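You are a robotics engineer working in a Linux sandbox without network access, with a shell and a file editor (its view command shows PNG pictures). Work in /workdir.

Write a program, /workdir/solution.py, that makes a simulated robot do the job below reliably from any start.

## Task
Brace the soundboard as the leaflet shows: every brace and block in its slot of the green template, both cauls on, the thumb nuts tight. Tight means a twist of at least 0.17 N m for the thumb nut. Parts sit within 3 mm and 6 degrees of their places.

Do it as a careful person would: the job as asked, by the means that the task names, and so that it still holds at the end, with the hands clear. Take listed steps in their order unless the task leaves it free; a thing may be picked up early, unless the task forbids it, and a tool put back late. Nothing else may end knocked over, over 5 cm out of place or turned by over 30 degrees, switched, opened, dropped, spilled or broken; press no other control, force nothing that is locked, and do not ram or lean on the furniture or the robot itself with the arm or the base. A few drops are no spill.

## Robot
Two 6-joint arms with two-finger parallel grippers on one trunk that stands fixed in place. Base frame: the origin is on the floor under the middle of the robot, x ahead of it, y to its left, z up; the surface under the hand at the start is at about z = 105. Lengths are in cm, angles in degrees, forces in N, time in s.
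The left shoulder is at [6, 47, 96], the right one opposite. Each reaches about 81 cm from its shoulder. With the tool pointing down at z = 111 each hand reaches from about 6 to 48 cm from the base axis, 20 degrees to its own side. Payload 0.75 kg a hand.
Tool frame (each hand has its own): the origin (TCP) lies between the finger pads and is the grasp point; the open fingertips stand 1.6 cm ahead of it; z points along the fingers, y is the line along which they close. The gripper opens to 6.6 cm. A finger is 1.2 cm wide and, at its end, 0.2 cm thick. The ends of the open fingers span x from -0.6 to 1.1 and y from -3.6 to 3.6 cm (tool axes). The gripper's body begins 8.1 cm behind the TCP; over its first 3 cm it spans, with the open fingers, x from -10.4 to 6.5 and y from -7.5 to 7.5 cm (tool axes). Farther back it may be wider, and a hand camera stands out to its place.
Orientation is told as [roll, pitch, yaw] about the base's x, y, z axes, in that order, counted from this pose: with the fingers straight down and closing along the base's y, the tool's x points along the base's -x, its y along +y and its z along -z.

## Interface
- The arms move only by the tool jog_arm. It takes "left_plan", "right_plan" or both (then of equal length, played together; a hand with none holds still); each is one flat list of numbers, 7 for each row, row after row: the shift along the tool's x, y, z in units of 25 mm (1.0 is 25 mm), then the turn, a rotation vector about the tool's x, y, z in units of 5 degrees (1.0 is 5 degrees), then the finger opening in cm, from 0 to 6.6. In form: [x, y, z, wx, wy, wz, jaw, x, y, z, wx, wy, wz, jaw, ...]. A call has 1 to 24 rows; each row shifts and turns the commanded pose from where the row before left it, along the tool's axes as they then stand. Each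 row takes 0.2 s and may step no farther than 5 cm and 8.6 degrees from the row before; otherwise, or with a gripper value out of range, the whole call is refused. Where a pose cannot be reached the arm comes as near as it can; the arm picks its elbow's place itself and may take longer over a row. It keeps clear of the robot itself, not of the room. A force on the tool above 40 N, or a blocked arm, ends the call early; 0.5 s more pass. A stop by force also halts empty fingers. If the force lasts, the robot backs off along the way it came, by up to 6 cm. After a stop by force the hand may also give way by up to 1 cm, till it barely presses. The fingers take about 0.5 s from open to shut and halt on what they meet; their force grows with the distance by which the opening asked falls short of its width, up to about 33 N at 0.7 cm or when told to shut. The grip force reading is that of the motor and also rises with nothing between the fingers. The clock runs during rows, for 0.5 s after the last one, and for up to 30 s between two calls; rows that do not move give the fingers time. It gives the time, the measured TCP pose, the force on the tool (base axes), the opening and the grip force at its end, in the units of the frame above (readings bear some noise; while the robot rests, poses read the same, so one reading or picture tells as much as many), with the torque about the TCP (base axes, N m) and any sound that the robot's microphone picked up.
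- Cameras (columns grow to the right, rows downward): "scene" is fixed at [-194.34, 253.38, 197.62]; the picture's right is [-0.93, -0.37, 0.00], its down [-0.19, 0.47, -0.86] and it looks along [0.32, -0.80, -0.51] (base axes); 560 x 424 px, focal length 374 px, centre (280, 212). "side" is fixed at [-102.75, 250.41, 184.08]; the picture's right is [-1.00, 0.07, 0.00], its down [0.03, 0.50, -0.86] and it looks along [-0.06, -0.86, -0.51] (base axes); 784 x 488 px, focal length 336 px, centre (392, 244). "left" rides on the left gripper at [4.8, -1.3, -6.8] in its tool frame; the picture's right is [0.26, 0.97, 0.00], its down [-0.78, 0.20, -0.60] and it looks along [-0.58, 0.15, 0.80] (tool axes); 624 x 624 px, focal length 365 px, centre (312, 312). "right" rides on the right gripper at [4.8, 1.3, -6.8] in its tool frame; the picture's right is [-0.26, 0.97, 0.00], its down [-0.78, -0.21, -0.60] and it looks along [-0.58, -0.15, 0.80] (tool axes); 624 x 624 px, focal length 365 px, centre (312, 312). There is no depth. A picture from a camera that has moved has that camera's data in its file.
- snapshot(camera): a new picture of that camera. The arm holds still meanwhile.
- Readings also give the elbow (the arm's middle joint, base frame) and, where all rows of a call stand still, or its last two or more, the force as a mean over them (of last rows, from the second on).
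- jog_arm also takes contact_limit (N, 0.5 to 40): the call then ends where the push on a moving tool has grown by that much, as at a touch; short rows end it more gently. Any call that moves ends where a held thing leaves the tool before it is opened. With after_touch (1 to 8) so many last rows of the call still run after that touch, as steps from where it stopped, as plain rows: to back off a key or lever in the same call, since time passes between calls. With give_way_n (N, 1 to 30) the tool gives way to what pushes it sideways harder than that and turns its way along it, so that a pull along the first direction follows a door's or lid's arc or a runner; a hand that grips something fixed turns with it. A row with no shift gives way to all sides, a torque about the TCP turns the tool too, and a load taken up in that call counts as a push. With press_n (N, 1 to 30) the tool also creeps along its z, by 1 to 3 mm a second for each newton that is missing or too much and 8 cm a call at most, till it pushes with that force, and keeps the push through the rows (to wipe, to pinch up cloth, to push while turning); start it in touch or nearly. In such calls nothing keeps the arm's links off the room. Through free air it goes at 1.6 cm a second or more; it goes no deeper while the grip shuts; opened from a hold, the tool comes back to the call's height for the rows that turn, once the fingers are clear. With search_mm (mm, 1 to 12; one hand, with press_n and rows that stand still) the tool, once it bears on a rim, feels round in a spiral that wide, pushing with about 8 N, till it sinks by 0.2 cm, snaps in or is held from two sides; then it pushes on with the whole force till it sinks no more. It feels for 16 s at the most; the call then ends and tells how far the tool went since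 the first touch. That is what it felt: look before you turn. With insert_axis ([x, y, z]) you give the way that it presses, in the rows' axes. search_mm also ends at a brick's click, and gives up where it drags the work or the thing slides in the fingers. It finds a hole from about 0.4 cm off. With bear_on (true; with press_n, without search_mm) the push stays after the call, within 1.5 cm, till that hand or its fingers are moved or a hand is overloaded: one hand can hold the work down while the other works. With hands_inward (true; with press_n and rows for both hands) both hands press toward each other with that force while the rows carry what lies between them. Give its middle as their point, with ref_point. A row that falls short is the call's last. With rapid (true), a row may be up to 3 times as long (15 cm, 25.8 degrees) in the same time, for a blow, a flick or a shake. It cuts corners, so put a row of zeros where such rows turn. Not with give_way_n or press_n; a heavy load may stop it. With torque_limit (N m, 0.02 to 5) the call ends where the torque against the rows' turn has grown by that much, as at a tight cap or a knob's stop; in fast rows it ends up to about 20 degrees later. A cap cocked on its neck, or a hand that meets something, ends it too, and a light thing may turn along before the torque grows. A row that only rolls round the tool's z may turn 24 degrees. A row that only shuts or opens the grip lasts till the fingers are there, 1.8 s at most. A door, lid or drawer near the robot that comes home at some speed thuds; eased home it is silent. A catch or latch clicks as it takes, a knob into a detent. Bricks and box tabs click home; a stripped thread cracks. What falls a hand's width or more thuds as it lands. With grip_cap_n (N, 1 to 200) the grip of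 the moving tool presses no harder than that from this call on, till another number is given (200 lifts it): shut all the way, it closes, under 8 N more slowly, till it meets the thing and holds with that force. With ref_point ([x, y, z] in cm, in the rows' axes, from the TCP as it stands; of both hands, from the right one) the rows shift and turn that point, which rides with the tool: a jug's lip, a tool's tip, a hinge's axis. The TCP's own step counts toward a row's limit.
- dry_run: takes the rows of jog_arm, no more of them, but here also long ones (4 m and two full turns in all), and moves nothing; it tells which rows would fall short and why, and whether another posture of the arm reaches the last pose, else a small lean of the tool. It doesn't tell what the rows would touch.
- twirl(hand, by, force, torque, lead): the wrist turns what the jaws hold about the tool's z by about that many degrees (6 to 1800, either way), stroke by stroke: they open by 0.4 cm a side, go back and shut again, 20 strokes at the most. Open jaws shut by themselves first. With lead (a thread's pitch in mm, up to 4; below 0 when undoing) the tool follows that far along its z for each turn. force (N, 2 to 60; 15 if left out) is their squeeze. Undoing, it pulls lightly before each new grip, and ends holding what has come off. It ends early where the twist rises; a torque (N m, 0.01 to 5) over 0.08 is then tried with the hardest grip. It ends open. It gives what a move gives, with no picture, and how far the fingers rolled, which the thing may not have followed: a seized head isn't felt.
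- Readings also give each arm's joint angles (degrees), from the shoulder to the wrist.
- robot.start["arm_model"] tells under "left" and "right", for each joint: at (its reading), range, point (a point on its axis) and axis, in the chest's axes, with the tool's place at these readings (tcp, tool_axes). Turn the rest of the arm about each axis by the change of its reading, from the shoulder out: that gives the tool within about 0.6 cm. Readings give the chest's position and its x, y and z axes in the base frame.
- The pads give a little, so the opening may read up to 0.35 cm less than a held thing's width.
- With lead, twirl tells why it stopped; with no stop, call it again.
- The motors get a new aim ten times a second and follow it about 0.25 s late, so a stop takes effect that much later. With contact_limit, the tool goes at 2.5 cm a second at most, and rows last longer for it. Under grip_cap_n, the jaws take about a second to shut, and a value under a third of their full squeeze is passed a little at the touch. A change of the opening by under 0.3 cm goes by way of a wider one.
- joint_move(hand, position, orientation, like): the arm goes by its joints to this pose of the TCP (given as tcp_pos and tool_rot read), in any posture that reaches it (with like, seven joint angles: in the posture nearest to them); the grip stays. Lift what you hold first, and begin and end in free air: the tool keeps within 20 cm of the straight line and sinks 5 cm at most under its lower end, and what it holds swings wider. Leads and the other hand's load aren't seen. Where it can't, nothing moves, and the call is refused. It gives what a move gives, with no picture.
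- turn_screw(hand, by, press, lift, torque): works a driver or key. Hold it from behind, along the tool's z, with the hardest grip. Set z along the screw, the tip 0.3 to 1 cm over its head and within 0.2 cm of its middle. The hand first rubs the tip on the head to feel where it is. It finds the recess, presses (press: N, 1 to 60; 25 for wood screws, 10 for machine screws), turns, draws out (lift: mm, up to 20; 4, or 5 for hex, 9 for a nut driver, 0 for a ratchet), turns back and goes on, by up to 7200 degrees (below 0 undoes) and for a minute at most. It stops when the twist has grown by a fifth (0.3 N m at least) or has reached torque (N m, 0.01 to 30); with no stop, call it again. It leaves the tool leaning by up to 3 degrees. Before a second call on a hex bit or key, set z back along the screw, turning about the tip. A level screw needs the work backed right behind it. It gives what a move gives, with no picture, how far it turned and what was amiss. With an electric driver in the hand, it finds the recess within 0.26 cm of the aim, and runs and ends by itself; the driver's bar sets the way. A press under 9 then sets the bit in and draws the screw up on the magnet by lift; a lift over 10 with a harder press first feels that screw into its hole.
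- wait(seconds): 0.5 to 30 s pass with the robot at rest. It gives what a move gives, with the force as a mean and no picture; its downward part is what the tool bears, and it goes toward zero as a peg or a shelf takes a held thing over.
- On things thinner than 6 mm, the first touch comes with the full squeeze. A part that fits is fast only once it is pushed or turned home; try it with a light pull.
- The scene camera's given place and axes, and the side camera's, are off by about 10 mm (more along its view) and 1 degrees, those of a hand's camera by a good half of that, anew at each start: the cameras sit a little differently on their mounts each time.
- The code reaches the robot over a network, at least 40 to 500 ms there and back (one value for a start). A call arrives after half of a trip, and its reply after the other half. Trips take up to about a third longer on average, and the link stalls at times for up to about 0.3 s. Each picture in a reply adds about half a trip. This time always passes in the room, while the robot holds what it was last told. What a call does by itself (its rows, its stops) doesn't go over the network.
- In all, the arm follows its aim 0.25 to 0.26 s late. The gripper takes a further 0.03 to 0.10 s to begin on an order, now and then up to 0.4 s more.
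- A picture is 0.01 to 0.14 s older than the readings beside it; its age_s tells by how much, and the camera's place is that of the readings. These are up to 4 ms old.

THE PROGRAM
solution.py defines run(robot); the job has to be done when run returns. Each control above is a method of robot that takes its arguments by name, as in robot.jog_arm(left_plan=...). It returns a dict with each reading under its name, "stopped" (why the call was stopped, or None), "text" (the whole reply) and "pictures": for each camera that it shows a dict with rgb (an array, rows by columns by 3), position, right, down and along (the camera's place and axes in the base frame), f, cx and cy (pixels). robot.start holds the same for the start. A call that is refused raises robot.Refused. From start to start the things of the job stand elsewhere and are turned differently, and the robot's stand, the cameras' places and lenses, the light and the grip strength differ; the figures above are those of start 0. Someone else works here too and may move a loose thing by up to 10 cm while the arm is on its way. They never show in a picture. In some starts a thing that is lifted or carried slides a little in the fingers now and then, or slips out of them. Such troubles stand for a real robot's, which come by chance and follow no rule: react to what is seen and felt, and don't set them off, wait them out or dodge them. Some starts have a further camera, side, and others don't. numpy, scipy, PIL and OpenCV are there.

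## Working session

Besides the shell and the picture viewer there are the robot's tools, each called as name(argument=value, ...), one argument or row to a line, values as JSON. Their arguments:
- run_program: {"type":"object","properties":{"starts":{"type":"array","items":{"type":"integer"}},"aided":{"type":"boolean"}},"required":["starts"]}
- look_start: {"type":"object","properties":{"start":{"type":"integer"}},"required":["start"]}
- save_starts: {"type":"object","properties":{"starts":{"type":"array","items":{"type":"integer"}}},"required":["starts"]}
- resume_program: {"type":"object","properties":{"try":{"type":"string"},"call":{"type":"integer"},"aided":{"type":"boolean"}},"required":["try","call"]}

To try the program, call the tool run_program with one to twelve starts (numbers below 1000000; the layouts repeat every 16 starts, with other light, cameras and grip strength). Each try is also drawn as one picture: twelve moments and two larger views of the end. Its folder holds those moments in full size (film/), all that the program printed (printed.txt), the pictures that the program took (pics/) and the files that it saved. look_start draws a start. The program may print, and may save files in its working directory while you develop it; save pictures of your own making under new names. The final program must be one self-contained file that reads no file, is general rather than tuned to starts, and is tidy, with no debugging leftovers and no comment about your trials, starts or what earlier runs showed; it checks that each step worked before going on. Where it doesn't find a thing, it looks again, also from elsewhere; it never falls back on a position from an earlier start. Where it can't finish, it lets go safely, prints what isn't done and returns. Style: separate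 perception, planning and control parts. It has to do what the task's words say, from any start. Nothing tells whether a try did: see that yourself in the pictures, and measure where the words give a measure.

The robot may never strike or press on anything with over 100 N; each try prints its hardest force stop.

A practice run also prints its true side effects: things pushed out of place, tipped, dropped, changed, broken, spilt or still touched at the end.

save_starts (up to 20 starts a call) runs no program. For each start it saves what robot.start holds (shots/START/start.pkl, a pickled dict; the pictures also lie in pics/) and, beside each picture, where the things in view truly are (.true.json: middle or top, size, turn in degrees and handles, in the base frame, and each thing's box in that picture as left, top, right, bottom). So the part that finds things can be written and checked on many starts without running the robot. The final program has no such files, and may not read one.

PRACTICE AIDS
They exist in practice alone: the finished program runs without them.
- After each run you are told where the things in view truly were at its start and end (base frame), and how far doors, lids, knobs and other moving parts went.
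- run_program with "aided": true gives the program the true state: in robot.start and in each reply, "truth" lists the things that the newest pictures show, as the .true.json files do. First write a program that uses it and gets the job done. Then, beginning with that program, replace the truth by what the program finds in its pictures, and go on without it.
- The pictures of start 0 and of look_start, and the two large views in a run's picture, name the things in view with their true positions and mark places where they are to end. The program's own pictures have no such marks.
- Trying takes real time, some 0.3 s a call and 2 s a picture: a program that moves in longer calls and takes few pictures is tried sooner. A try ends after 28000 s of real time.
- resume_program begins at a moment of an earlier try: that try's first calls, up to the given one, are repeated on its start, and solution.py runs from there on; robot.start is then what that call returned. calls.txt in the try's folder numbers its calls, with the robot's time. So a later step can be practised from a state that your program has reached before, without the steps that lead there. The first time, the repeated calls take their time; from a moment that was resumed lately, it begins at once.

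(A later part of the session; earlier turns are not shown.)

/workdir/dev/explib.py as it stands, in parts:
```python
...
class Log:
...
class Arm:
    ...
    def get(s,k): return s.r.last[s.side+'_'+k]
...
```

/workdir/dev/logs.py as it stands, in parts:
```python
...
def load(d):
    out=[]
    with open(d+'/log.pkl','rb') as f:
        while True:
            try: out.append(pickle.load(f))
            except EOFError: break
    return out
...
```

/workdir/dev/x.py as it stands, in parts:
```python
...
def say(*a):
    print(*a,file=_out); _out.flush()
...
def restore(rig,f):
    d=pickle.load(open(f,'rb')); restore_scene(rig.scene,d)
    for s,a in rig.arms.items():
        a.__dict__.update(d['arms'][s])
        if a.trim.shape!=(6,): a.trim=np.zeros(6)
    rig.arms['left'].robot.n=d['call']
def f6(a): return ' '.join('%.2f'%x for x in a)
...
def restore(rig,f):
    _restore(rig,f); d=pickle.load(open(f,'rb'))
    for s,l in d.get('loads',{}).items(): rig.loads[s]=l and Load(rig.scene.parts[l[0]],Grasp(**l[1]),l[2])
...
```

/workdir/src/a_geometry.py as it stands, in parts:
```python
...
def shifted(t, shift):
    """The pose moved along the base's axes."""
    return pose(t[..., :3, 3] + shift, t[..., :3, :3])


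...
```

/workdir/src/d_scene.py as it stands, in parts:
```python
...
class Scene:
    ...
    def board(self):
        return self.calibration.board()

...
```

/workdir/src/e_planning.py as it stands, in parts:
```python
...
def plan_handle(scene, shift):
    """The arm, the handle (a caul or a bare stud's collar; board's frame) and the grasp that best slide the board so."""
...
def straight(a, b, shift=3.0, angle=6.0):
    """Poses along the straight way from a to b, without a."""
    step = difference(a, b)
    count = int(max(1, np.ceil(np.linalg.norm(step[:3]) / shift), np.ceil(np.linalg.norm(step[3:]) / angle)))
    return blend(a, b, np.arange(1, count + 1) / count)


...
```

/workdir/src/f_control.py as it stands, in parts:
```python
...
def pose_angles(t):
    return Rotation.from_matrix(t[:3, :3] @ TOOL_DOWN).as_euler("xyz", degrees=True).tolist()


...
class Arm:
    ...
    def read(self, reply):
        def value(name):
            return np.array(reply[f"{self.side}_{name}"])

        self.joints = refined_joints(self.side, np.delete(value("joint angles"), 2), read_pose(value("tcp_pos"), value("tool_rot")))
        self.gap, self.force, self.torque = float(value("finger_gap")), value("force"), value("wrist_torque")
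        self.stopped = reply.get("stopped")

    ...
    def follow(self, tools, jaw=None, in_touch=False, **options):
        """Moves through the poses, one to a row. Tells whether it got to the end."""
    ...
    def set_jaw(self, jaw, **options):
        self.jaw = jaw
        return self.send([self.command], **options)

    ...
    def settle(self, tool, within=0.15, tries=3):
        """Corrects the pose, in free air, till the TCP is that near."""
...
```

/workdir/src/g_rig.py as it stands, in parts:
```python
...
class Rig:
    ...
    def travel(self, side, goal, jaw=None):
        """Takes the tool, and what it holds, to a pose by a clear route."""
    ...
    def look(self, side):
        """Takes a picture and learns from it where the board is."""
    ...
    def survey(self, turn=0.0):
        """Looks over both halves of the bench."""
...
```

```bash
cd /workdir; cat solution.py; cat dev/core.py dev/x.py dev/explib.py dev/rv.py dev/mont.py dev/t_plan.py dev/logs.py
```

```text
import sys; sys.path.insert(0,'/workdir/dev')
exec(open('/workdir/dev/core.py').read()); exec(open('/workdir/dev/x.py').read())
def run(robot):
    r=Log(robot); rig=Job(r); sc=rig.scene
    try:
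        rig.find_board(); rig.survey(); rig.complete_survey(); say('missing',[k.name for k in sc.missing()],len(sc.parts),sc.bench_limits()); dump(rig,'survey')
        rig.draw_board(); say('board',f6(difference(sc.home,sc.board))); dump(rig,'drawn')
        for n in range(15):
            say('PLACE',n); rig.fill(n); dump(rig,'p%d'%n)
    except Setback as e:
        say('SETBACK',e); dump(rig,'fail')
import glob as _g
for _f in sorted(_g.glob('/workdir/src/*.py')): exec(compile(open(_f).read(),_f,'exec'))
np.set_printoptions(precision=2,suppress=True,linewidth=170)
"""experiment helpers, exec'd after core"""
import pickle,time,os
from explib import Log
_out=open('notes.txt','a')
def say(*a):
    print(*a,file=_out); _out.flush()
_snap=Arm.snapshot
VIEWS=[]
def _s(self):
    v=_snap(self); VIEWS.append(v); return v
Arm.snapshot=_s
_send=Arm.send
LAG=[]
def _sd(self,commands,**o):
    k=self.command_known; q0=self.joints
    r=_send(self,commands,**o)
    LAG.append((self.side,k and r,self.rising.copy(),q0,self.joints,backward(self.side,self.command)[0],self.aim,self.force,self.gap))
    if self.stopped: say('STOP',self.side,self.stopped)
    elif k and not self.command_known: say('SHORT',self.side,[l[:200] for l in self.robot.last['text'].split('\n') if 'reach' in l or 'touch' in l or 'press' in l or 'sank' in l])
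    return r
Arm.send=_sd
def ncalls(rig): return rig.arms['left'].robot.n
def dump(rig,name):
    sc=rig.scene; c=sc.calibration
    d=dict(before=c.before,cal=(c.values,c.board_guess,c.covariance,[(s.side,s.joints,s.camera,s.covariance,s.on_board) for s in c.sightings]),
      parts=[{**p.__dict__,'kind':p.kind.name} for p in sc.parts],scene={k:v for k,v in sc.__dict__.items() if k not in('calibration','parts')},
      arms={s:{k:v for k,v in a.__dict__.items() if k not in('robot','calibration')} for s,a in rig.arms.items()},lag=LAG,
      views=[(v.side,v.joints,v.gap,v.focal) for v in VIEWS],call=ncalls(rig))
    pickle.dump(d,open(name+'.pkl','wb')); say('DUMP',name,'call',ncalls(rig),'clock',rig.arms['left'].robot.last['clock'])
def restore_scene(sc,d):
    c=sc.calibration; c.values,c.board_guess,c.covariance,S=d['cal']; c.sightings=[Sighting(*s) for s in S]
    K={k.name:k for k in KINDS}; sc.parts=[]
    for p in d['parts']:
        q=Part(K[p['kind']],p['pose']); p.pop('placed',0); q.__dict__.update({**p,'kind':K[p['kind']]}); sc.parts.append(q)
    sc.__dict__.update(d['scene'])
    if 'before' in d: c.before=d['before']
    else: sc.home=sc.board; sc.counts={k:3 for k in sc.counts}
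def restore(rig,f):
    d=pickle.load(open(f,'rb')); restore_scene(rig.scene,d)
    for s,a in rig.arms.items():
        a.__dict__.update(d['arms'][s])
        if a.trim.shape!=(6,): a.trim=np.zeros(6)
    rig.arms['left'].robot.n=d['call']
def f6(a): return ' '.join('%.2f'%x for x in a)
def slot_pose(sc,n):
    k,x,y,yaw=SLOTS[n]; return sc.board@flat_pose(x,y,FLOOR_Z,yaw)
def orient(p):
    if p.notch_votes<0: p.pose=p.pose@HALF_TURN; p.notch_votes*=-1
def truth(rig,part):
    t=[x for x in rig.arms['left'].robot.truth if x['name']==part.kind.name]
    t=min(t,key=lambda x:np.linalg.norm(np.array(x['centre'])-part.centre),default=None)
    return t and (t['centre'],t['yaw'],t['tilt'],t['foot_top_z'])
def clock(rig): return rig.arms['left'].robot.last['clock']
_dump,_restore=dump,restore
def dump(rig,name):
    _dump(rig,name); d=pickle.load(open(name+'.pkl','rb'))
    d['loads']={s:l and (rig.scene.parts.index(l.part),l.grasp.__dict__,l.hold) for s,l in rig.loads.items()}
    pickle.dump(d,open(name+'.pkl','wb'))
def restore(rig,f):
    _restore(rig,f); d=pickle.load(open(f,'rb'))
    for s,l in d.get('loads',{}).items(): rig.loads[s]=l and Load(rig.scene.parts[l[0]],Grasp(**l[1]),l[2])
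def gdesc(g):
    T=g.held; return '(u%.0f l%.0f'%(carry(T,(PAD_X,0,TIP_Z))[0],np.degrees(np.arccos(min(1,-T[2,2]))))+(' r%d'%g.roll if g.roll else '')+')'
def _things(rig): return rig.arms['left'].robot.last.get('truth') or []
def live(rig,part):
    t=[x for x in (rig.arms['left'].robot.truth+_things(rig)) if part.kind.name in x['name']]
    t=min(t[::-1],key=lambda x:np.linalg.norm(np.array(x['centre'])-part.centre),default=None)
    return t and (t['centre'],t['yaw'],t['tilt'])
def true_offset(rig,part):
    T=rig.arms['left'].robot.truth; b=[x for x in T if 'board' in x['name']]; t=[x for x in T if part.kind.name in x['name']]
    if not t: return None
    t=min(t,key=lambda x:np.linalg.norm(np.array(x['centre'])-part.centre))
    s='foot %.1f tilt %d'%(t['foot_top_z'][0],t['tilt'])
    return s
import numpy as np, pickle, time
from kin import *
class Log:
    def __init__(s,robot):
        s.n=0; s.r=robot; s.Refused=robot.Refused; s.start=robot.start; s.last=robot.start; s.f=open('log.pkl','wb'); s.put('start',{},robot.start); s.t0=time.time()
    def put(s,n,k,a):
        b=dict(a); b.pop('text',None) if n=='snapshot' else None
        b['pictures']={c:{x:y for x,y in p.items() if x!='rgb'} for c,p in a.get('pictures',{}).items()}
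        pickle.dump((n,k,b),s.f); s.f.flush()
    def __getattr__(s,n):
        def f(**k):
            s.n+=1; a=getattr(s.r,n)(**k); s.put(n,k,a)
            if 'clock' in a: s.last=a
            if n=='snapshot': s.truth=a.get('truth') or []
            return a
        return f
class Arm:
    def __init__(s,robot,side):
        s.r=robot; s.side=side; s.jaw=6.6; s.sync()
    def get(s,k): return s.r.last[s.side+'_'+k]
    def sync(s): s.p=np.array(s.get('tcp_pos')); s.R=rpy(s.get('tool_rot'))
    def rows(s,p,R,jaw=None,step=2.5,ang=6):
        if jaw is not None: s.jaw=jaw
        rv=Rot.from_matrix(s.R.T@R).as_rotvec(degrees=True)
        n=int(max(1,np.ceil(np.linalg.norm(p-s.p)/step),np.ceil(np.linalg.norm(rv)/ang)))
        d=(p-s.p)/n; out=[]
        for i in range(n):
            out.append(list(s.R.T@d/2.5)+list(rv/n/5)+[s.jaw])
            s.R=s.R@Rot.from_rotvec(rv/n,degrees=True).as_matrix(); s.p=s.p+d
        return out
    def go(s,p,r,jaw=None,step=2.5,ang=6,hold=0,quiet=False,**k):
        R=rpy(r) if np.shape(r)==(3,) else r
        p=np.array(p,float)
        if ik(s.side,p,R) is None: print('UNREACHABLE',p,r)
        rows=s.rows(p,R,jaw,step,ang)+[[0]*6+[s.jaw]]*hold
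        while rows:
            a=s.r.jog_arm(**{s.side+'_plan':[float(x) for r_ in rows[:24] for x in r_]},**k); rows=rows[24:]
            if a['stopped']: break
        if not quiet: print('GO',s.side,p.round(2),to_rpy(R).round(1),'->',s.get('tcp_pos'),s.get('tool_rot'),'F',s.get('force'),'q',s.get('joint angles'),'gap',s.get('finger_gap'),s.get('grasp_force'),a['stopped'],a['clock'])
        return a
    def snap(s): return s.r.snapshot(camera=s.side)
def pose(yaw,pitch,roll=0):
    return rz(yaw)@ry(pitch)@rx(roll)@R0
"""views of a finished run, located with a dumped calibration"""
from off import *
from mont import *
import pickle,glob,os
_c=os.getcwd(); os.chdir('/workdir/tmp'); exec(open('/workdir/dev/x.py').read()); os.chdir(_c)
def run_views(d,pk,which=None):
    sc=Scene(); restore_scene(sc,pickle.load(open(d+'/'+pk+'.pkl','rb')))
    files=sorted(glob.glob(d+'/pics/*.png'),key=lambda f:int(os.path.basename(f).split('_')[0])); snaps=[]; last=None
    for n,k,a in load(d):
        if 'clock' in a: last=a
        if n=='snapshot': snaps.append((k['camera'],dict(a['pictures'][k['camera']]),last))
    V=[]
    for i,((side,p,last),f) in enumerate(zip(snaps,files[-len(snaps):])):
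        if which is not None and i not in which and i-len(snaps) not in which: continue
        p['file']=f; v=mkview(side,p,last); sc.locate(v); v.file=f; V.append(v)
    return sc,V
def draw(v,kind,at,im=None,col=(255,0,0),k=1,**kw):
    im=cv2.resize(v.rgb[:,:,::-1],None,fx=k,fy=k,interpolation=cv2.INTER_CUBIC) if im is None else im
    pts=part_edges(v,kind,at,**kw)[0]
    for q in v.project(carry(at,pts)): cv2.circle(im,tuple(np.round(q*k-.5).astype(int)),1,col,-1)
    return im
def crop(im,c,h,k=1):
    x,y=np.round(np.array(c)*k).astype(int); h=int(h*k); im=cv2.copyMakeBorder(im,h,h,h,h,0); x=np.clip(x,0,im.shape[1]-2*h); y=np.clip(y,0,im.shape[0]-2*h)
    return im[y:y+2*h,x:x+2*h]
import cv2, numpy as np
def montage(ims,cols=3,scale=1.0,out='/workdir/tmp/a.png',rot=True,labels=None):
    o=[]
    for i,im in enumerate(ims):
        if isinstance(im,str): im=cv2.imread(im)
        if rot: im=cv2.rotate(im,cv2.ROTATE_180)
        if scale!=1: im=cv2.resize(im,None,fx=scale,fy=scale,interpolation=cv2.INTER_AREA if scale<1 else cv2.INTER_CUBIC)
        im=np.ascontiguousarray(im)
        cv2.putText(im,str(labels[i] if labels is not None else i),(3,14),0,0.5,(0,255,255),1,cv2.LINE_AA)
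        o.append(im)
    while len(o)%cols: o.append(o[0]*0)
    cv2.imwrite(out,np.vstack([np.hstack(o[i:i+cols]) for i in range(0,len(o),cols)]))
from off import *
import sys
def true_scene(s,pull=0):
    sc=Scene(); b=[t for t in LAY[s] if t['name']=='bracing board']; c=b[0]['centre'] if b else [50,2]
    sc.calibration.board_guess=flat_pose(c[0],c[1]+.5,0,0); sc.home=sc.board
    sc.parts=[Part(k,T) for k,T in true_parts(s,sc.calibration)]
    sc.calibration.board_guess=flat_pose(c[0]-pull,c[1]+.5,0,0)
    sc.bench_limits=lambda:(np.array([-21.3,-63]),np.array([38.7,62])); sc.bare[:]=1
    return sc
def gdesc(g):
    T=g.held; return 'u%.0f/l%.0f'%(carry(T,(PAD_X,0,TIP_Z))[0],np.degrees(np.arccos(-T[2,2])))+('/r%d'%g.roll if g.roll else '')
def goals_of(k,G): return [G] if k.notch else [G@flat_pose(0,0,0,a) for a in range(0,360,15 if k is NUT else 180)]
if __name__=='__main__':
  for s in map(int,sys.argv[2:]):
    sc=true_scene(s,float(sys.argv[1])); o=[]; t0=time.time()
    for n,(k,G) in enumerate(PLACES):
        G=sc.board@G
        P=[p for p in sc.parts if p.kind is k and not p.placed]
        if not P: o.append('%d:none'%n); continue
        R=[(*plan_carries(sc,p,goals_of(k,G)),p) for p in P]
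        c,cost,p=min(R,key=lambda r:r[1])
        if not c: o.append('%d:FAIL(%.0f,%.0f,%.0f)'%(n,*p.pose[:2,3],yaw_of(p.pose)))
        elif len(c)>1 or cost>7: o.append('%d:'%n+'>'.join(x.side[0]+(gdesc(x.grasp) if x.grasp.roll or x.grasp.cost>2.5 else '') for x in c))
        p.pose=G; p.slot=n
    st=[max(len(plan_stroke(sc.calibration,sc.relief(p),side,p.pose[:3,3])) for side in SIDES)*5-5 for p in sorted([p for p in sc.parts if p.kind is NUT],key=lambda p:p.slot)]
    print(s,' '.join(o),st,'%.0fs'%(time.time()-t0),flush=True)
import pickle, numpy as np, cv2, glob, os
def load(d):
    out=[]
    with open(d+'/log.pkl','rb') as f:
        while True:
            try: out.append(pickle.load(f))
            except EOFError: break
    return out
def shots(d):
    """list of (side, picture dict with rgb, last reading, index)"""
    log=load(d); out=[]; last=None
    files=sorted(glob.glob(d+'/pics/*.png'),key=lambda f:int(os.path.basename(f).split('_')[0]))
    files=[f for f in files if not os.path.basename(f).startswith('000')]
    i=0
    for n,k,a in log:
        if 'clock' in a: last=a
        if n=='snapshot':
            c=k['camera']; p=dict(a['pictures'][c]); p['file']=files[i]; i+=1
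            out.append((c,p,last,a.get('truth')))
    return out
def rgb(p): return cv2.imread(p['file'])[:,:,::-1].copy()
def things(d):
    o={}
    for n,k,a in load(d):
        t=a.get('truth')
        if t is None: continue
        for x in (t['things'] if isinstance(t,dict) else t): o[(x['name'],tuple(x['centre']))]=x
    return list(o.values())
```

View /workdir/start0/pics/000_left.png

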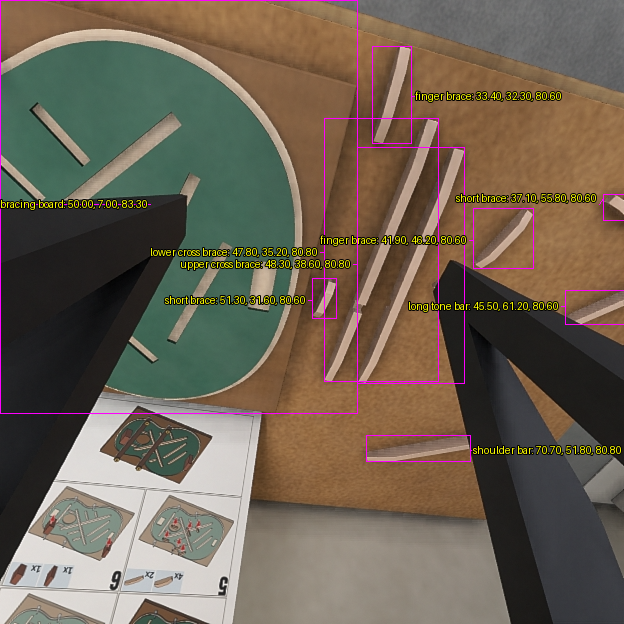

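```bash
cd /workdir; cat runs/021_start0/notes.txt; cat runs/021_start12/notes.txt | cut -c1-220; cat dev/off.py
```

```text
missing [] 19 (array([-20.48, -63.28]), array([36.62, 60.75]))
DUMP survey call 41 clock 61.4
  slide left -11.48 0.01 0.00 1.44 [ 0.3 -0.3  4.6]
  slide left -4.80 -1.87 -0.00 1.45 [17.9 -4.9 -8.5]
  slide left 1.81 0.79 0.00 1.45 [ 5.7 10.7 -0.9]
board -13.19 -0.82 0.00 0.00 0.00 0.14
DUMP drawn call 53 clock 82.1
PLACE 0
  votes -2.00
 carry lower cross brace 47.06 35.10 80.80 l(u0 l5) t 86.1
  track ('-0.07 -0.03 -0.14', '0.05 0.00 0.05', '0.99')
  pick miss -0.03 0.02 -0.09 gap 0.77 after 0.02 0.05 -0.02
  hold [0.01 -0.01 -0.10 0.07 -0.12 -0.08 | 0.99] [0.16 0.00 -0.14 0.09 -0.01 -0.04 | 0.97]
  ledge 0.3500000000000085 -0.04 -0.06 -0.17 -0.11 -0.09 0.05
  press -0.00 -0.08 -0.23 -0.22 -0.10 -0.16 [-4.6  7.5  3.1]
  seat ('0.04 -0.09 0.29 0.33 1.24 0.24', '0.04 0.05 0.19 1.47 0.74 0.10', '0.95') TRUE foot 82.0 tilt 1
DUMP p0 call 72 clock 114.9
PLACE 1
  votes -1.00
 carry upper cross brace 47.59 38.50 80.80 l(u0 l0) t 122.2
  track ('-0.09 -0.03 0.01', '0.05 0.00 0.04', '0.99')
  pick miss 0.02 -0.04 0.02 gap 0.79 after 0.05 -0.01 0.11
  hold [0.02 -0.01 -0.11 -0.02 -0.20 0.07 | 0.98] [0.03 -0.01 -0.12 0.06 -0.20 0.07 | 0.98]
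  ledge 1.6 0.06 -0.04 1.20 -0.08 0.17 -0.12
  ledge 0.8 -0.10 -0.03 0.39 0.11 0.20 0.12
  ledge 0.3500000000000085 0.10 0.13 0.59 0.72 -0.09 0.02
  ledge 0.3500000000000085 -0.09 0.19 0.43 0.63 -0.20 0.23
  ledge 0.3500000000000085 0.03 -0.01 0.27 0.32 0.21 0.03
SETBACK the upper cross brace didn't go into its place
DUMP fail call 92 clock 163.8
closer ['thumb nut'] 81.76 25.87 80.00 8.18075572633446
closer ['lower cross brace', 'thumb nut'] 53.69 25.30 80.00 15.0
closer ['thumb nut'] 79.34 -38.21 80.00 6.703681873485865
closer ['thumb nut'] 32.30 -43.60 80.00 5.0
missing ['thumb nut'] 18 (array([-20.66, -63.05]), array([37.02, 61.06]))
DUMP survey call 50 clock 93.5
  slide right -11.66 -0.07 0.00 1.44 [-1.  -0.2  3.8]
  slide right -4.99 2.10 -0.00 1.49 [20.1  4.  -1.5]
  slide right 1.15 -0.70 0.00 1.48 [ 7.1 -9.3 -3.3]
board -13.05 0.63 0.00 0.00 0.00 -1.40
DUMP drawn call 62 clock 117.4
PLACE 0
  votes 2.00
 carry lower cross brace 53.42 25.44 80.80 l(u0 l10) t 124.2
  track ('-0.17 -0.06 -0.03', '0.06 0.00 0.04', '0.98')
  pick miss -0.09 -0.09 -0.02 gap 0.79 after -0.10 -0.06 0.05
  hold [0.00 -0.03 -0.00 0.11 0.03 0.25 | 0.92] [-0.00 -0.04 0.04 0.15 -0.71 0.04 | 0.92]
  ledge 0.3500000000000085 0.02 -0.05 -0.08 0.09 -0.04 -0.06
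  press 0.03 -0.08 -0.15 0.00 -0.22 -0.08 [-6.6 12.1  2.2]
  seat ('-0.04 -0.07 0.06 0.58 0.33 0.18', '0.08 0.05 0.17 1.38 0.55 0.12', '0.98') TRUE foot 82.0 tilt 1
DUMP p0 call 81 clock 153.5
PLACE 1
  votes -1.00
 carry upper cross brace 52.41 30.84 80.80 l(u0 l15) t 157.4
  track ('-0.11 -0.05 -0.03', '0.06 0.00 0.05', '0.92')
  pick miss 0.07 -0.07 0.11 gap 0.79 after 0.13 -0.03 0.13
  hold [0.00 0.01 -0.03 0.47 -0.09 0.01 | 0.92] [-0.06 -0.00 0.02 0.54 -0.75 -0.17 | 0.96]
  ledge 1.6 -0.03 -0.04 0.96 -0.00 0.15 -0.12
  ledge 0.8 -0.04 0.15 1.01 0.61 0.04 -0.16
  ledge 0.8 -0.09 -0.02 0.50 0.09 0.25 0.30
  ledge 0.3500000000000085 -0.14 0.08 0.36 0.30 0.14 -0.05
  ledge 0.3500000000000085 -0.06 0.10 0.54 0.31 0.24 -0.04
  ledge 0.3500000000000085 -0.03 0.09 0.37 0.39 0.15 -0.12
SETBACK the upper cross brace didn't go into its place
DUMP fail call 104 clock 211.7
import sys,time
from logs import *
exec(open('/workdir/dev/core.py').read())
def mkview(side,p,last):
    p=dict(p); p['rgb']=rgb(p)
    cam=pose(np.array(p['position']),Rotation.from_matrix(np.array([p['right'],p['down'],p['along']]).T).as_matrix())
    return View(side,p,backward(side,cam@inverse(camera_mount(side)))[0],last[side+'_finger_gap'])
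def calibrate(d,order=None,verbose=True):
    S=shots(d); cal=Calibration(); first=True; V=[]; nf={s:0 for s in SIDES}; o=[]
    for i in order or range(len(S)):
        side,p,last,tr=S[i]; v=mkview(side,p,last); V.append(v); v.i=i
        v.locate(cal.camera(side,v.joints),cal.mount(side))
        f=None
        if v.gap>1.4 and (nf[side]<4 or v.gap<6):
            f=sight_fingers(v,cal.mount(side),nf[side]==0)
            if f: cal.add(f); nf[side]+=1
            v.locate(cal.camera(side,v.joints),cal.mount(side))
        if first:
            b=spot_board(v); first=b is None
            if first: continue
            cal.board_guess=b
        prior=cal.camera_prior(side,v.joints); sd=np.sqrt(np.diag(np.linalg.inv(prior)))
        s=sight_board(v,cal.board(),[],[],prior,sd[3:].max()>.5)
        if s:
            e=difference(inverse(cal.board())@v.camera,s.camera); cal.add(s); o.append('%d:%.2f/%.2f'%(i,np.linalg.norm(e[:3]),np.linalg.norm(e[3:])))
        else: o.append('%d:-'%i)
    for v in V: v.locate(cal.camera(v.side,v.joints),cal.mount(v.side))
    if verbose:
        print(d[-12:],' '.join(o),nf); b=cal.board(); print('  board',b[:2,3],round(yaw_of(b),2),'rms',np.sqrt(np.mean((cal.left*2.5)**2)).round(2))
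        if verbose>1:
            for s in SIDES: print('  ',cal.errors(s))
    return cal,V
import pickle,os
LAY=pickle.load(open('/workdir/dev/layouts.pkl','rb'))
def rund(s): return '../runs/%s_start%d'%('004' if s<8 else '007',s)
def survey(s):
    f='../tmp/cal%d.pkl'%s
    if not os.path.exists(f):
        cal,V=calibrate(rund(s),[3,4,2,9,10,8,0,1,6,7]); pickle.dump((cal.values,cal.board_guess,cal.covariance),open(f,'wb'))
    cal=Calibration(); cal.values,cal.board_guess,cal.covariance=pickle.load(open(f,'rb'))
    V=[mkview(side,p,last) for side,p,last,tr in shots(rund(s))]
    for v in V: v.locate(cal.camera(v.side,v.joints),cal.mount(v.side))
    return cal,V
def true_parts(s,cal,T=None):
    T=T or LAY[s]; b=[t for t in LAY[s] if t['name']=='bracing board']; c=b[0]['centre'] if b else [50,2]
    M=cal.board()@inverse(flat_pose(c[0],c[1]+.5,0,0)); out=[]
    for t in T:
        k=[k for k in KINDS if k.name in t['name']]
        if k: out.append((k[0],M@flat_pose(*t['centre'][:2],80,t['yaw']+(90 if k[0].family=='block' else 0))))
    return out
def silhouette(v,solid):
    m=np.zeros(v.rgb.shape[:2],'u1'); cv2.fillConvexPoly(m,cv2.convexHull(np.round((v.project(solid.corners)-.5)*8).astype('i4')),1,shift=3); return m
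```

```bash
cd /workdir/dev; cat > t_tip.py <<'E'
from logs import *
import sys
for d in sys.argv[1:]:
    print(d); last=None
    for i,(n,k,a) in enumerate(load('/workdir/runs/'+d)):
        t=a.get('truth') or []
        b=[x for x in t if 'board' in x['name']]
        if b:
            s=[(x['name'],x['centre'],x['yaw'],x['tilt'],x.get('foot_top_z')) for x in b]
            if s!=last: print(i,n,a.get('clock'),s)
            last=s
E
python t_tip.py 021_start0 021_start2 021_start12 | cut -c1-200
```

```text
021_start0
0 start 0.0 [('bracing board', [50.0, 7.0, 83.3], -90.0, 0, [80.0, 86.5])]
46 jog_arm 73.5 [('bracing board', [43.5, 8.2, 83.3], -93.0, 0, [80.0, 86.5])]
47 jog_arm 75.7 [('bracing board', [36.9, 6.2, 83.1], -90.0, 1, [79.7, 86.6])]
49 jog_arm 77.6 [('bracing board', [36.8, 6.2, 83.1], -90.0, 1, [79.7, 86.6])]
67 jog_arm 109.9 [('bracing board', [36.9, 6.2, 83.1], -90.0, 1, [79.7, 86.6])]
86 jog_arm 142.3 [('bracing board', [36.8, 6.2, 83.1], -90.0, 1, [79.7, 86.6])]
021_start2
7 snapshot None [('bracing board', [50.0, -3.0, 83.3], -90.0, 0, [80.0, 86.5])]
48 jog_arm 78.7 [('bracing board', [43.3, -4.6, 83.3], -89.0, 0, [80.0, 86.5])]
49 jog_arm 80.9 [('bracing board', [36.0, -2.4, 83.1], -93.0, 1, [79.7, 86.6])]
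50 jog_arm 82.3 [('bracing board', [35.3, -2.1, 83.1], -92.0, 1, [79.7, 86.6])]
021_start12
0 start 0.0 [('bracing board', [50.0, -3.0, 83.3], -90.0, 0, [80.0, 86.5])]
55 jog_arm 106.7 [('bracing board', [43.3, -4.6, 83.3], -88.0, 0, [80.0, 86.5])]
56 jog_arm 109.1 [('bracing board', [37.2, -2.5, 83.1], -91.0, 1, [79.7, 86.6])]
57 jog_arm 110.3 [('bracing board', [37.0, -2.5, 83.1], -91.0, 1, [79.7, 86.6])]
58 jog_arm 111.5 [('bracing board', [36.9, -2.5, 83.1], -91.0, 1, [79.7, 86.6])]
```

```bash
cd /workdir/dev; (python t_plan.py 6.5 0 1 2 3 4 5 6 7 > ../tmp/p1.txt 2>&1 &) ; python t_plan.py 6.5 8 9 10 11 12 13 14 15 > ../tmp/p2.txt 2>&1; sleep 20; cat ../tmp/p1.txt ../tmp/p2.txt
```

```text
0 4:lu-2/l20/r12>r 12:r>l 18:r [280, 100, 280, 100] 4s
1 0:lu6/l35 1:l>ru4/l40 4:l>r 6:l>r 7:l 9:FAIL(50,-47,-62) 12:r>l 13:ru-8/l55 16:FAIL(76,-42,153) 18:FAIL(79,-32,-173) [280, -5, 280, -5] 13s
2 1:l>r 4:l>r 6:lu0/l20/r-22>r 10:l>r 12:r>l 18:none [280, 90, 280] 6s
3 1:l>r 4:l>r 5:l 6:l>r 9:l>r 10:ru0/l20/r30>r 12:r [280, 110, 280, 280] 7s
4 6:lu0/l50>l 10:lu0/l10/r-30>l 12:FAIL(78,-20,101) 16:r [280, 100, 280, 100] 5s
5 12:r>l 18:none [280, 100, 280] 4s
6 0:l>l 1:l>r 3:lu2/l30/r-30>l 4:l>r 9:r 12:ru0/l30/r22>l 13:ru-4/l35 16:r>l [280, 70, 280, 40] 14s
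7 1:l>r 4:l>r 11:r 12:r>l 16:ru-0/l50 [280, 40, 280, 80] 7s
8 9:ru0/l50 10:lu0/l20/r30>l 12:r>l [280, 100, 280, 100] 6s
9 10:l>l 12:r>l [280, 100, 280, 100] 5s
10 1:l>r 3:lu0/l0/r22>l 4:l>r 9:lu0/l10/r12>r 10:ru0/l20/r-30>r 12:r>l 18:none [280, 70, 280] 7s
11 1:l>r 4:l>r 6:l 10:l>r 12:r>l [280, 90, 280, 150] 6s
12 1:l>r 4:l>r 10:l>r 12:ru0/l50 17:r 18:none [280, 90, 280] 6s
13 12:r>l 16:r [280, 100, 280, 100] 3s
14 1:l>r 3:lu2/l20/r12>l 4:l>r 12:r>l [280, 70, 280, 130] 7s
15 1:l>r 4:l>r 10:lu0/l20/r22>r 12:ru0/l50 [280, 90, 280, 150] 8s
```

```bash
cd /workdir; cat > solution.py <<'E'
import sys; sys.path.insert(0,'/workdir/dev')
exec(open('/workdir/dev/core.py').read()); exec(open('/workdir/dev/x.py').read())
def brd(r):
    b=[x for x in (r.last.get('truth') or []) if 'board' in x['name']]
    return b and (b[0]['centre'],b[0]['yaw'],b[0]['tilt'],b[0]['foot_top_z'])
def run(robot):
    r=Log(robot); rig=Job(r); sc=rig.scene; restore(rig,'/workdir/runs/021_start0/survey.pkl')
    shift=np.array([-12.,0,0])
    side,handle,grasp=plan_handle(sc,shift); arm=rig.use(side)
    say(side,handle[:3,3],f6(pose_angles(sc.board@handle@grasp.tool)))
    rig.travel(side, shifted(sc.board @ handle @ grasp.tool, 5 * UP), grasp.opening); rig.look(side)
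    tool = sc.board @ handle @ grasp.tool
    arm.follow(straight(arm.tool, tool, 1.0)); arm.settle(tool, 0.2, 2); arm.set_jaw(0.0)
    start=aim=arm.tool
    for i in range(26):
        aim=shifted(aim,(-.7,0,0)); arm.follow([aim],in_touch=True)
        say(i,f6(aim[:3,3]-start[:3,3]),'|',f6(arm.tool[:3,3]-start[:3,3]),arm.force,brd(r))
        if brd(r) and brd(r)[3][0]<79.85: break
    say('back')
    for i in range(24):
        aim=shifted(aim,(.7,0,0)); arm.follow([aim],in_touch=True)
        say(i,f6(aim[:3,3]-start[:3,3]),'|',f6(arm.tool[:3,3]-start[:3,3]),arm.force,brd(r))
        if arm.stopped: break
E
```

```text
(no output)
```

resume_program(
  try="021_start0",
  call=41,
  aided=true,
)

```text
start 0: the program ran to its end; ended at 95 s after 38 calls; force stops 0; side effects: br board is still touched; picture: runs/022_start0/film.png
truly, at the start (base frame, cm): lower cross brace middle [47.8, 35.2, 80.8], turned -3.0 degrees; upper cross brace middle [48.3, 38.6, 80.8], turned -1.0 degrees; long tone bar middle [45.5, 61.2, 80.6], turned -46.0 degrees; short tone bar middle [50.5, 47.2, 80.6], turned -120.0 degrees; shoulder bar middle [70.7, 51.8, 80.8], turned -65.0 degrees; finger brace middle [33.4, 32.3, 80.6], turned 0.0 degrees; short brace middle [37.1, 55.8, 80.6], turned -110.0 degrees; finger brace middle [41.9, 46.2, 80.6], turned -20.0 degrees; short brace middle [51.3, 31.6, 80.6], turned -9.0 degrees; neck block middle [56.5, -46.7, 83.0], turned -179.0 degrees; tail block middle [40.1, -46.1, 83.2], turned -122.0 degrees; walnut caul middle [51.1, -19.4, 80.7], turned 4.0 degrees; walnut caul middle [47.9, -28.0, 80.7], turned 1.0 degrees; thumb nut middle [49.3, -41.4, 80.7], turned -39.0 degrees; bracing board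 middle [50.0, 7.0, 83.3], turned -90.0 degrees
truly, at the end (base frame, cm): lower cross brace middle [47.8, 35.2, 80.8], turned -3.0 degrees; upper cross brace middle [48.3, 38.6, 80.8], turned -1.0 degrees; short tone bar middle [50.5, 47.2, 80.6], turned -120.0 degrees; shoulder bar middle [70.7, 51.8, 80.8], turned -65.0 degrees; short brace middle [62.1, -40.6, 80.6], turned -129.0 degrees; short brace middle [43.7, -35.3, 80.6], turned -48.0 degrees; neck block middle [56.5, -46.7, 83.0], turned -179.0 degrees; tail block middle [40.1, -46.1, 83.2], turned -122.0 degrees; walnut caul middle [51.1, -19.4, 80.7], turned 4.0 degrees; walnut caul middle [47.9, -28.0, 80.7], turned 1.0 degrees; thumb nut middle [49.3, -41.4, 80.7], turned -39.0 degrees; thumb nut middle [74.8, -27.2, 80.7], turned -55.0 degrees; thumb nut middle [68.3, -27.1, 80.7], turned -145.0 degrees; thumb nut middle [78.9, -34.6, 80.7], turned 43.0 degrees; bracing board middle [40.9, 6.7, 83.2], turned -88.0 degrees
```

```bash
cd /workdir; cat runs/022_start0/notes.txt | cut -c1-160
```

```text
left [-13.8  -2.   82. ] 0.00 -10.00 -60.07
0 -0.70 0.00 0.00 | -0.04 0.01 0.02 [ 13.  -15.3  -6. ] ([50.0, 7.0, 83.3], -90.0, 0, [80.0, 86.5])
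1 -1.40 0.00 0.00 | -0.28 0.26 0.02 [ 13.1 -13.9  -7.8] ([49.8, 7.1, 83.3], -91.0, 0, [80.0, 86.5])
2 -2.10 0.00 0.00 | -0.51 0.55 0.04 [ 15.2 -11.8  -6.3] ([49.6, 7.3, 83.3], -91.0, 0, [80.0, 86.5])
3 -2.80 0.00 0.00 | -0.78 0.78 0.05 [ 14.9 -12.   -7.5] ([49.3, 7.4, 83.3], -91.0, 0, [80.0, 86.5])
4 -3.50 0.00 0.00 | -1.14 1.02 0.07 [ 16.8 -12.1  -6.2] ([49.0, 7.6, 83.3], -92.0, 0, [80.0, 86.5])
5 -4.20 0.00 0.00 | -1.45 1.20 0.07 [ 17.9 -10.3  -5.1] ([48.7, 7.7, 83.3], -92.0, 0, [80.0, 86.5])
6 -4.90 0.00 0.00 | -1.86 1.33 0.07 [17.5 -9.4 -6.6] ([48.3, 7.8, 83.3], -93.0, 0, [80.0, 86.5])
7 -5.60 0.00 0.00 | -2.45 1.49 0.08 [17.5 -8.3 -5.9] ([47.7, 7.9, 83.3], -93.0, 0, [80.0, 86.5])
8 -6.30 0.00 0.00 | -2.92 1.56 0.07 [17.2 -7.1 -4.9] ([47.2, 7.9, 83.3], -93.0, 0, [80.0, 86.5])
9 -7.00 0.00 0.00 | -3.51 1.67 0.10 [17.9 -4.9 -3.7] ([46.6, 8.0, 83.3], -93.0, 0, [80.0, 86.5])
10 -7.70 0.00 0.00 | -4.09 1.67 0.08 [18.5 -8.3 -8. ] ([46.1, 8.0, 83.3], -93.0, 0, [80.0, 86.5])
11 -8.40 0.00 0.00 | -4.64 1.68 0.11 [17.8 -7.7 -7.1] ([45.5, 8.0, 83.3], -93.0, 0, [80.0, 86.5])
12 -9.10 0.00 0.00 | -5.23 1.67 0.12 [17.3 -8.7 -8.5] ([44.9, 8.0, 83.3], -93.0, 0, [80.0, 86.5])
13 -9.80 0.00 0.00 | -5.93 1.65 0.13 [16.3 -5.5 -6.3] ([44.3, 8.0, 83.3], -93.0, 0, [80.0, 86.5])
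14 -10.50 0.00 0.00 | -6.55 1.61 0.16 [17.6 -6.2 -7.2] ([43.6, 8.0, 83.3], -93.0, 0, [80.0, 86.5])
15 -11.20 0.00 0.00 | -7.36 1.50 0.12 [16.9 -6.9 -6.8] ([42.8, 7.9, 83.3], -93.0, 0, [79.9, 86.6])
16 -11.90 0.00 0.00 | -8.10 1.43 0.11 [ 17.6 -10.7 -10.7] ([42.1, 7.8, 83.3], -93.0, 0, [79.9, 86.7])
17 -12.60 0.00 0.00 | -10.28 0.82 -0.03 [ 9.9 -8.  -6.4] ([39.9, 7.4, 83.1], -91.0, 1, [79.7, 86.6])
back
0 -11.90 0.00 0.00 | -10.88 0.59 -0.05 [ 0.4  9.4 -1.8] ([39.3, 7.3, 83.1], -91.0, 1, [79.7, 86.6])
1 -11.20 0.00 0.00 | -10.85 0.60 -0.06 [-3.8 13.5  3.4] ([39.3, 7.3, 83.1], -91.0, 1, [79.7, 86.6])
2 -10.50 0.00 0.00 | -10.80 0.58 -0.06 [-8.3 18.6  6.5] ([39.3, 7.3, 83.1], -91.0, 1, [79.7, 86.6])
3 -9.80 0.00 0.00 | -10.67 0.31 -0.09 [-9.3 16.7  6.6] ([39.4, 7.1, 83.1], -90.0, 1, [79.7, 86.6])
4 -9.10 0.00 0.00 | -10.41 -0.03 -0.11 [-8.8  9.8  4.5] ([39.6, 6.9, 83.1], -90.0, 1, [79.7, 86.6])
5 -8.40 0.00 0.00 | -10.10 -0.38 -0.13 [-9.5 11.2  3.1] ([39.9, 6.8, 83.1], -89.0, 1, [79.7, 86.6])
6 -7.70 0.00 0.00 | -9.85 -0.66 -0.13 [-11.2   7.9   1.7] ([40.1, 6.6, 83.2], -88.0, 1, [79.7, 86.6])
7 -7.00 0.00 0.00 | -9.59 -0.94 -0.14 [-12.5   8.2   2.1] ([40.3, 6.5, 83.2], -88.0, 1, [79.7, 86.6])
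8 -6.30 0.00 0.00 | -9.34 -1.15 -0.14 [-13.6   7.3   1.8] ([40.6, 6.4, 83.2], -87.0, 0, [79.7, 86.6])
9 -5.60 0.00 0.00 | -9.08 -1.38 -0.10 [-15.1   5.7   0.4] ([40.8, 6.3, 83.2], -87.0, 0, [79.8, 86.6])
10 -4.90 0.00 0.00 | -8.77 -1.61 -0.13 [-16.8   6.4   2. ] ([41.1, 6.2, 83.2], -86.0, 0, [79.8, 86.6])
11 -4.20 0.00 0.00 | -8.74 -1.62 -0.15 [-20.6  12.2   4.7] ([41.1, 6.2, 83.2], -86.0, 0, [79.8, 86.6])
12 -3.50 0.00 0.00 | -8.72 -1.64 -0.16 [-24.2  18.   10.1] ([41.1, 6.2, 83.2], -86.0, 1, [79.7, 86.6])
13 -2.80 0.00 0.00 | -8.59 -1.86 -0.26 [-26.   18.1   8.2] ([41.1, 6.2, 83.2], -86.0, 1, [79.7, 86.6])
14 -2.10 0.00 0.00 | -8.46 -2.11 -0.39 [-27.8  16.9   7.5] ([41.1, 6.2, 83.2], -86.0, 1, [79.7, 86.6])
STOP left stopped in row 1 (left hand): the arm was blocked; the commanded pose is now the measured one
15 -1.40 0.00 0.00 | -8.26 -2.79 -0.55 [ 5.6 -9.9 -0.4] ([40.9, 6.7, 83.2], -88.0, 1, [79.7, 86.6])
```

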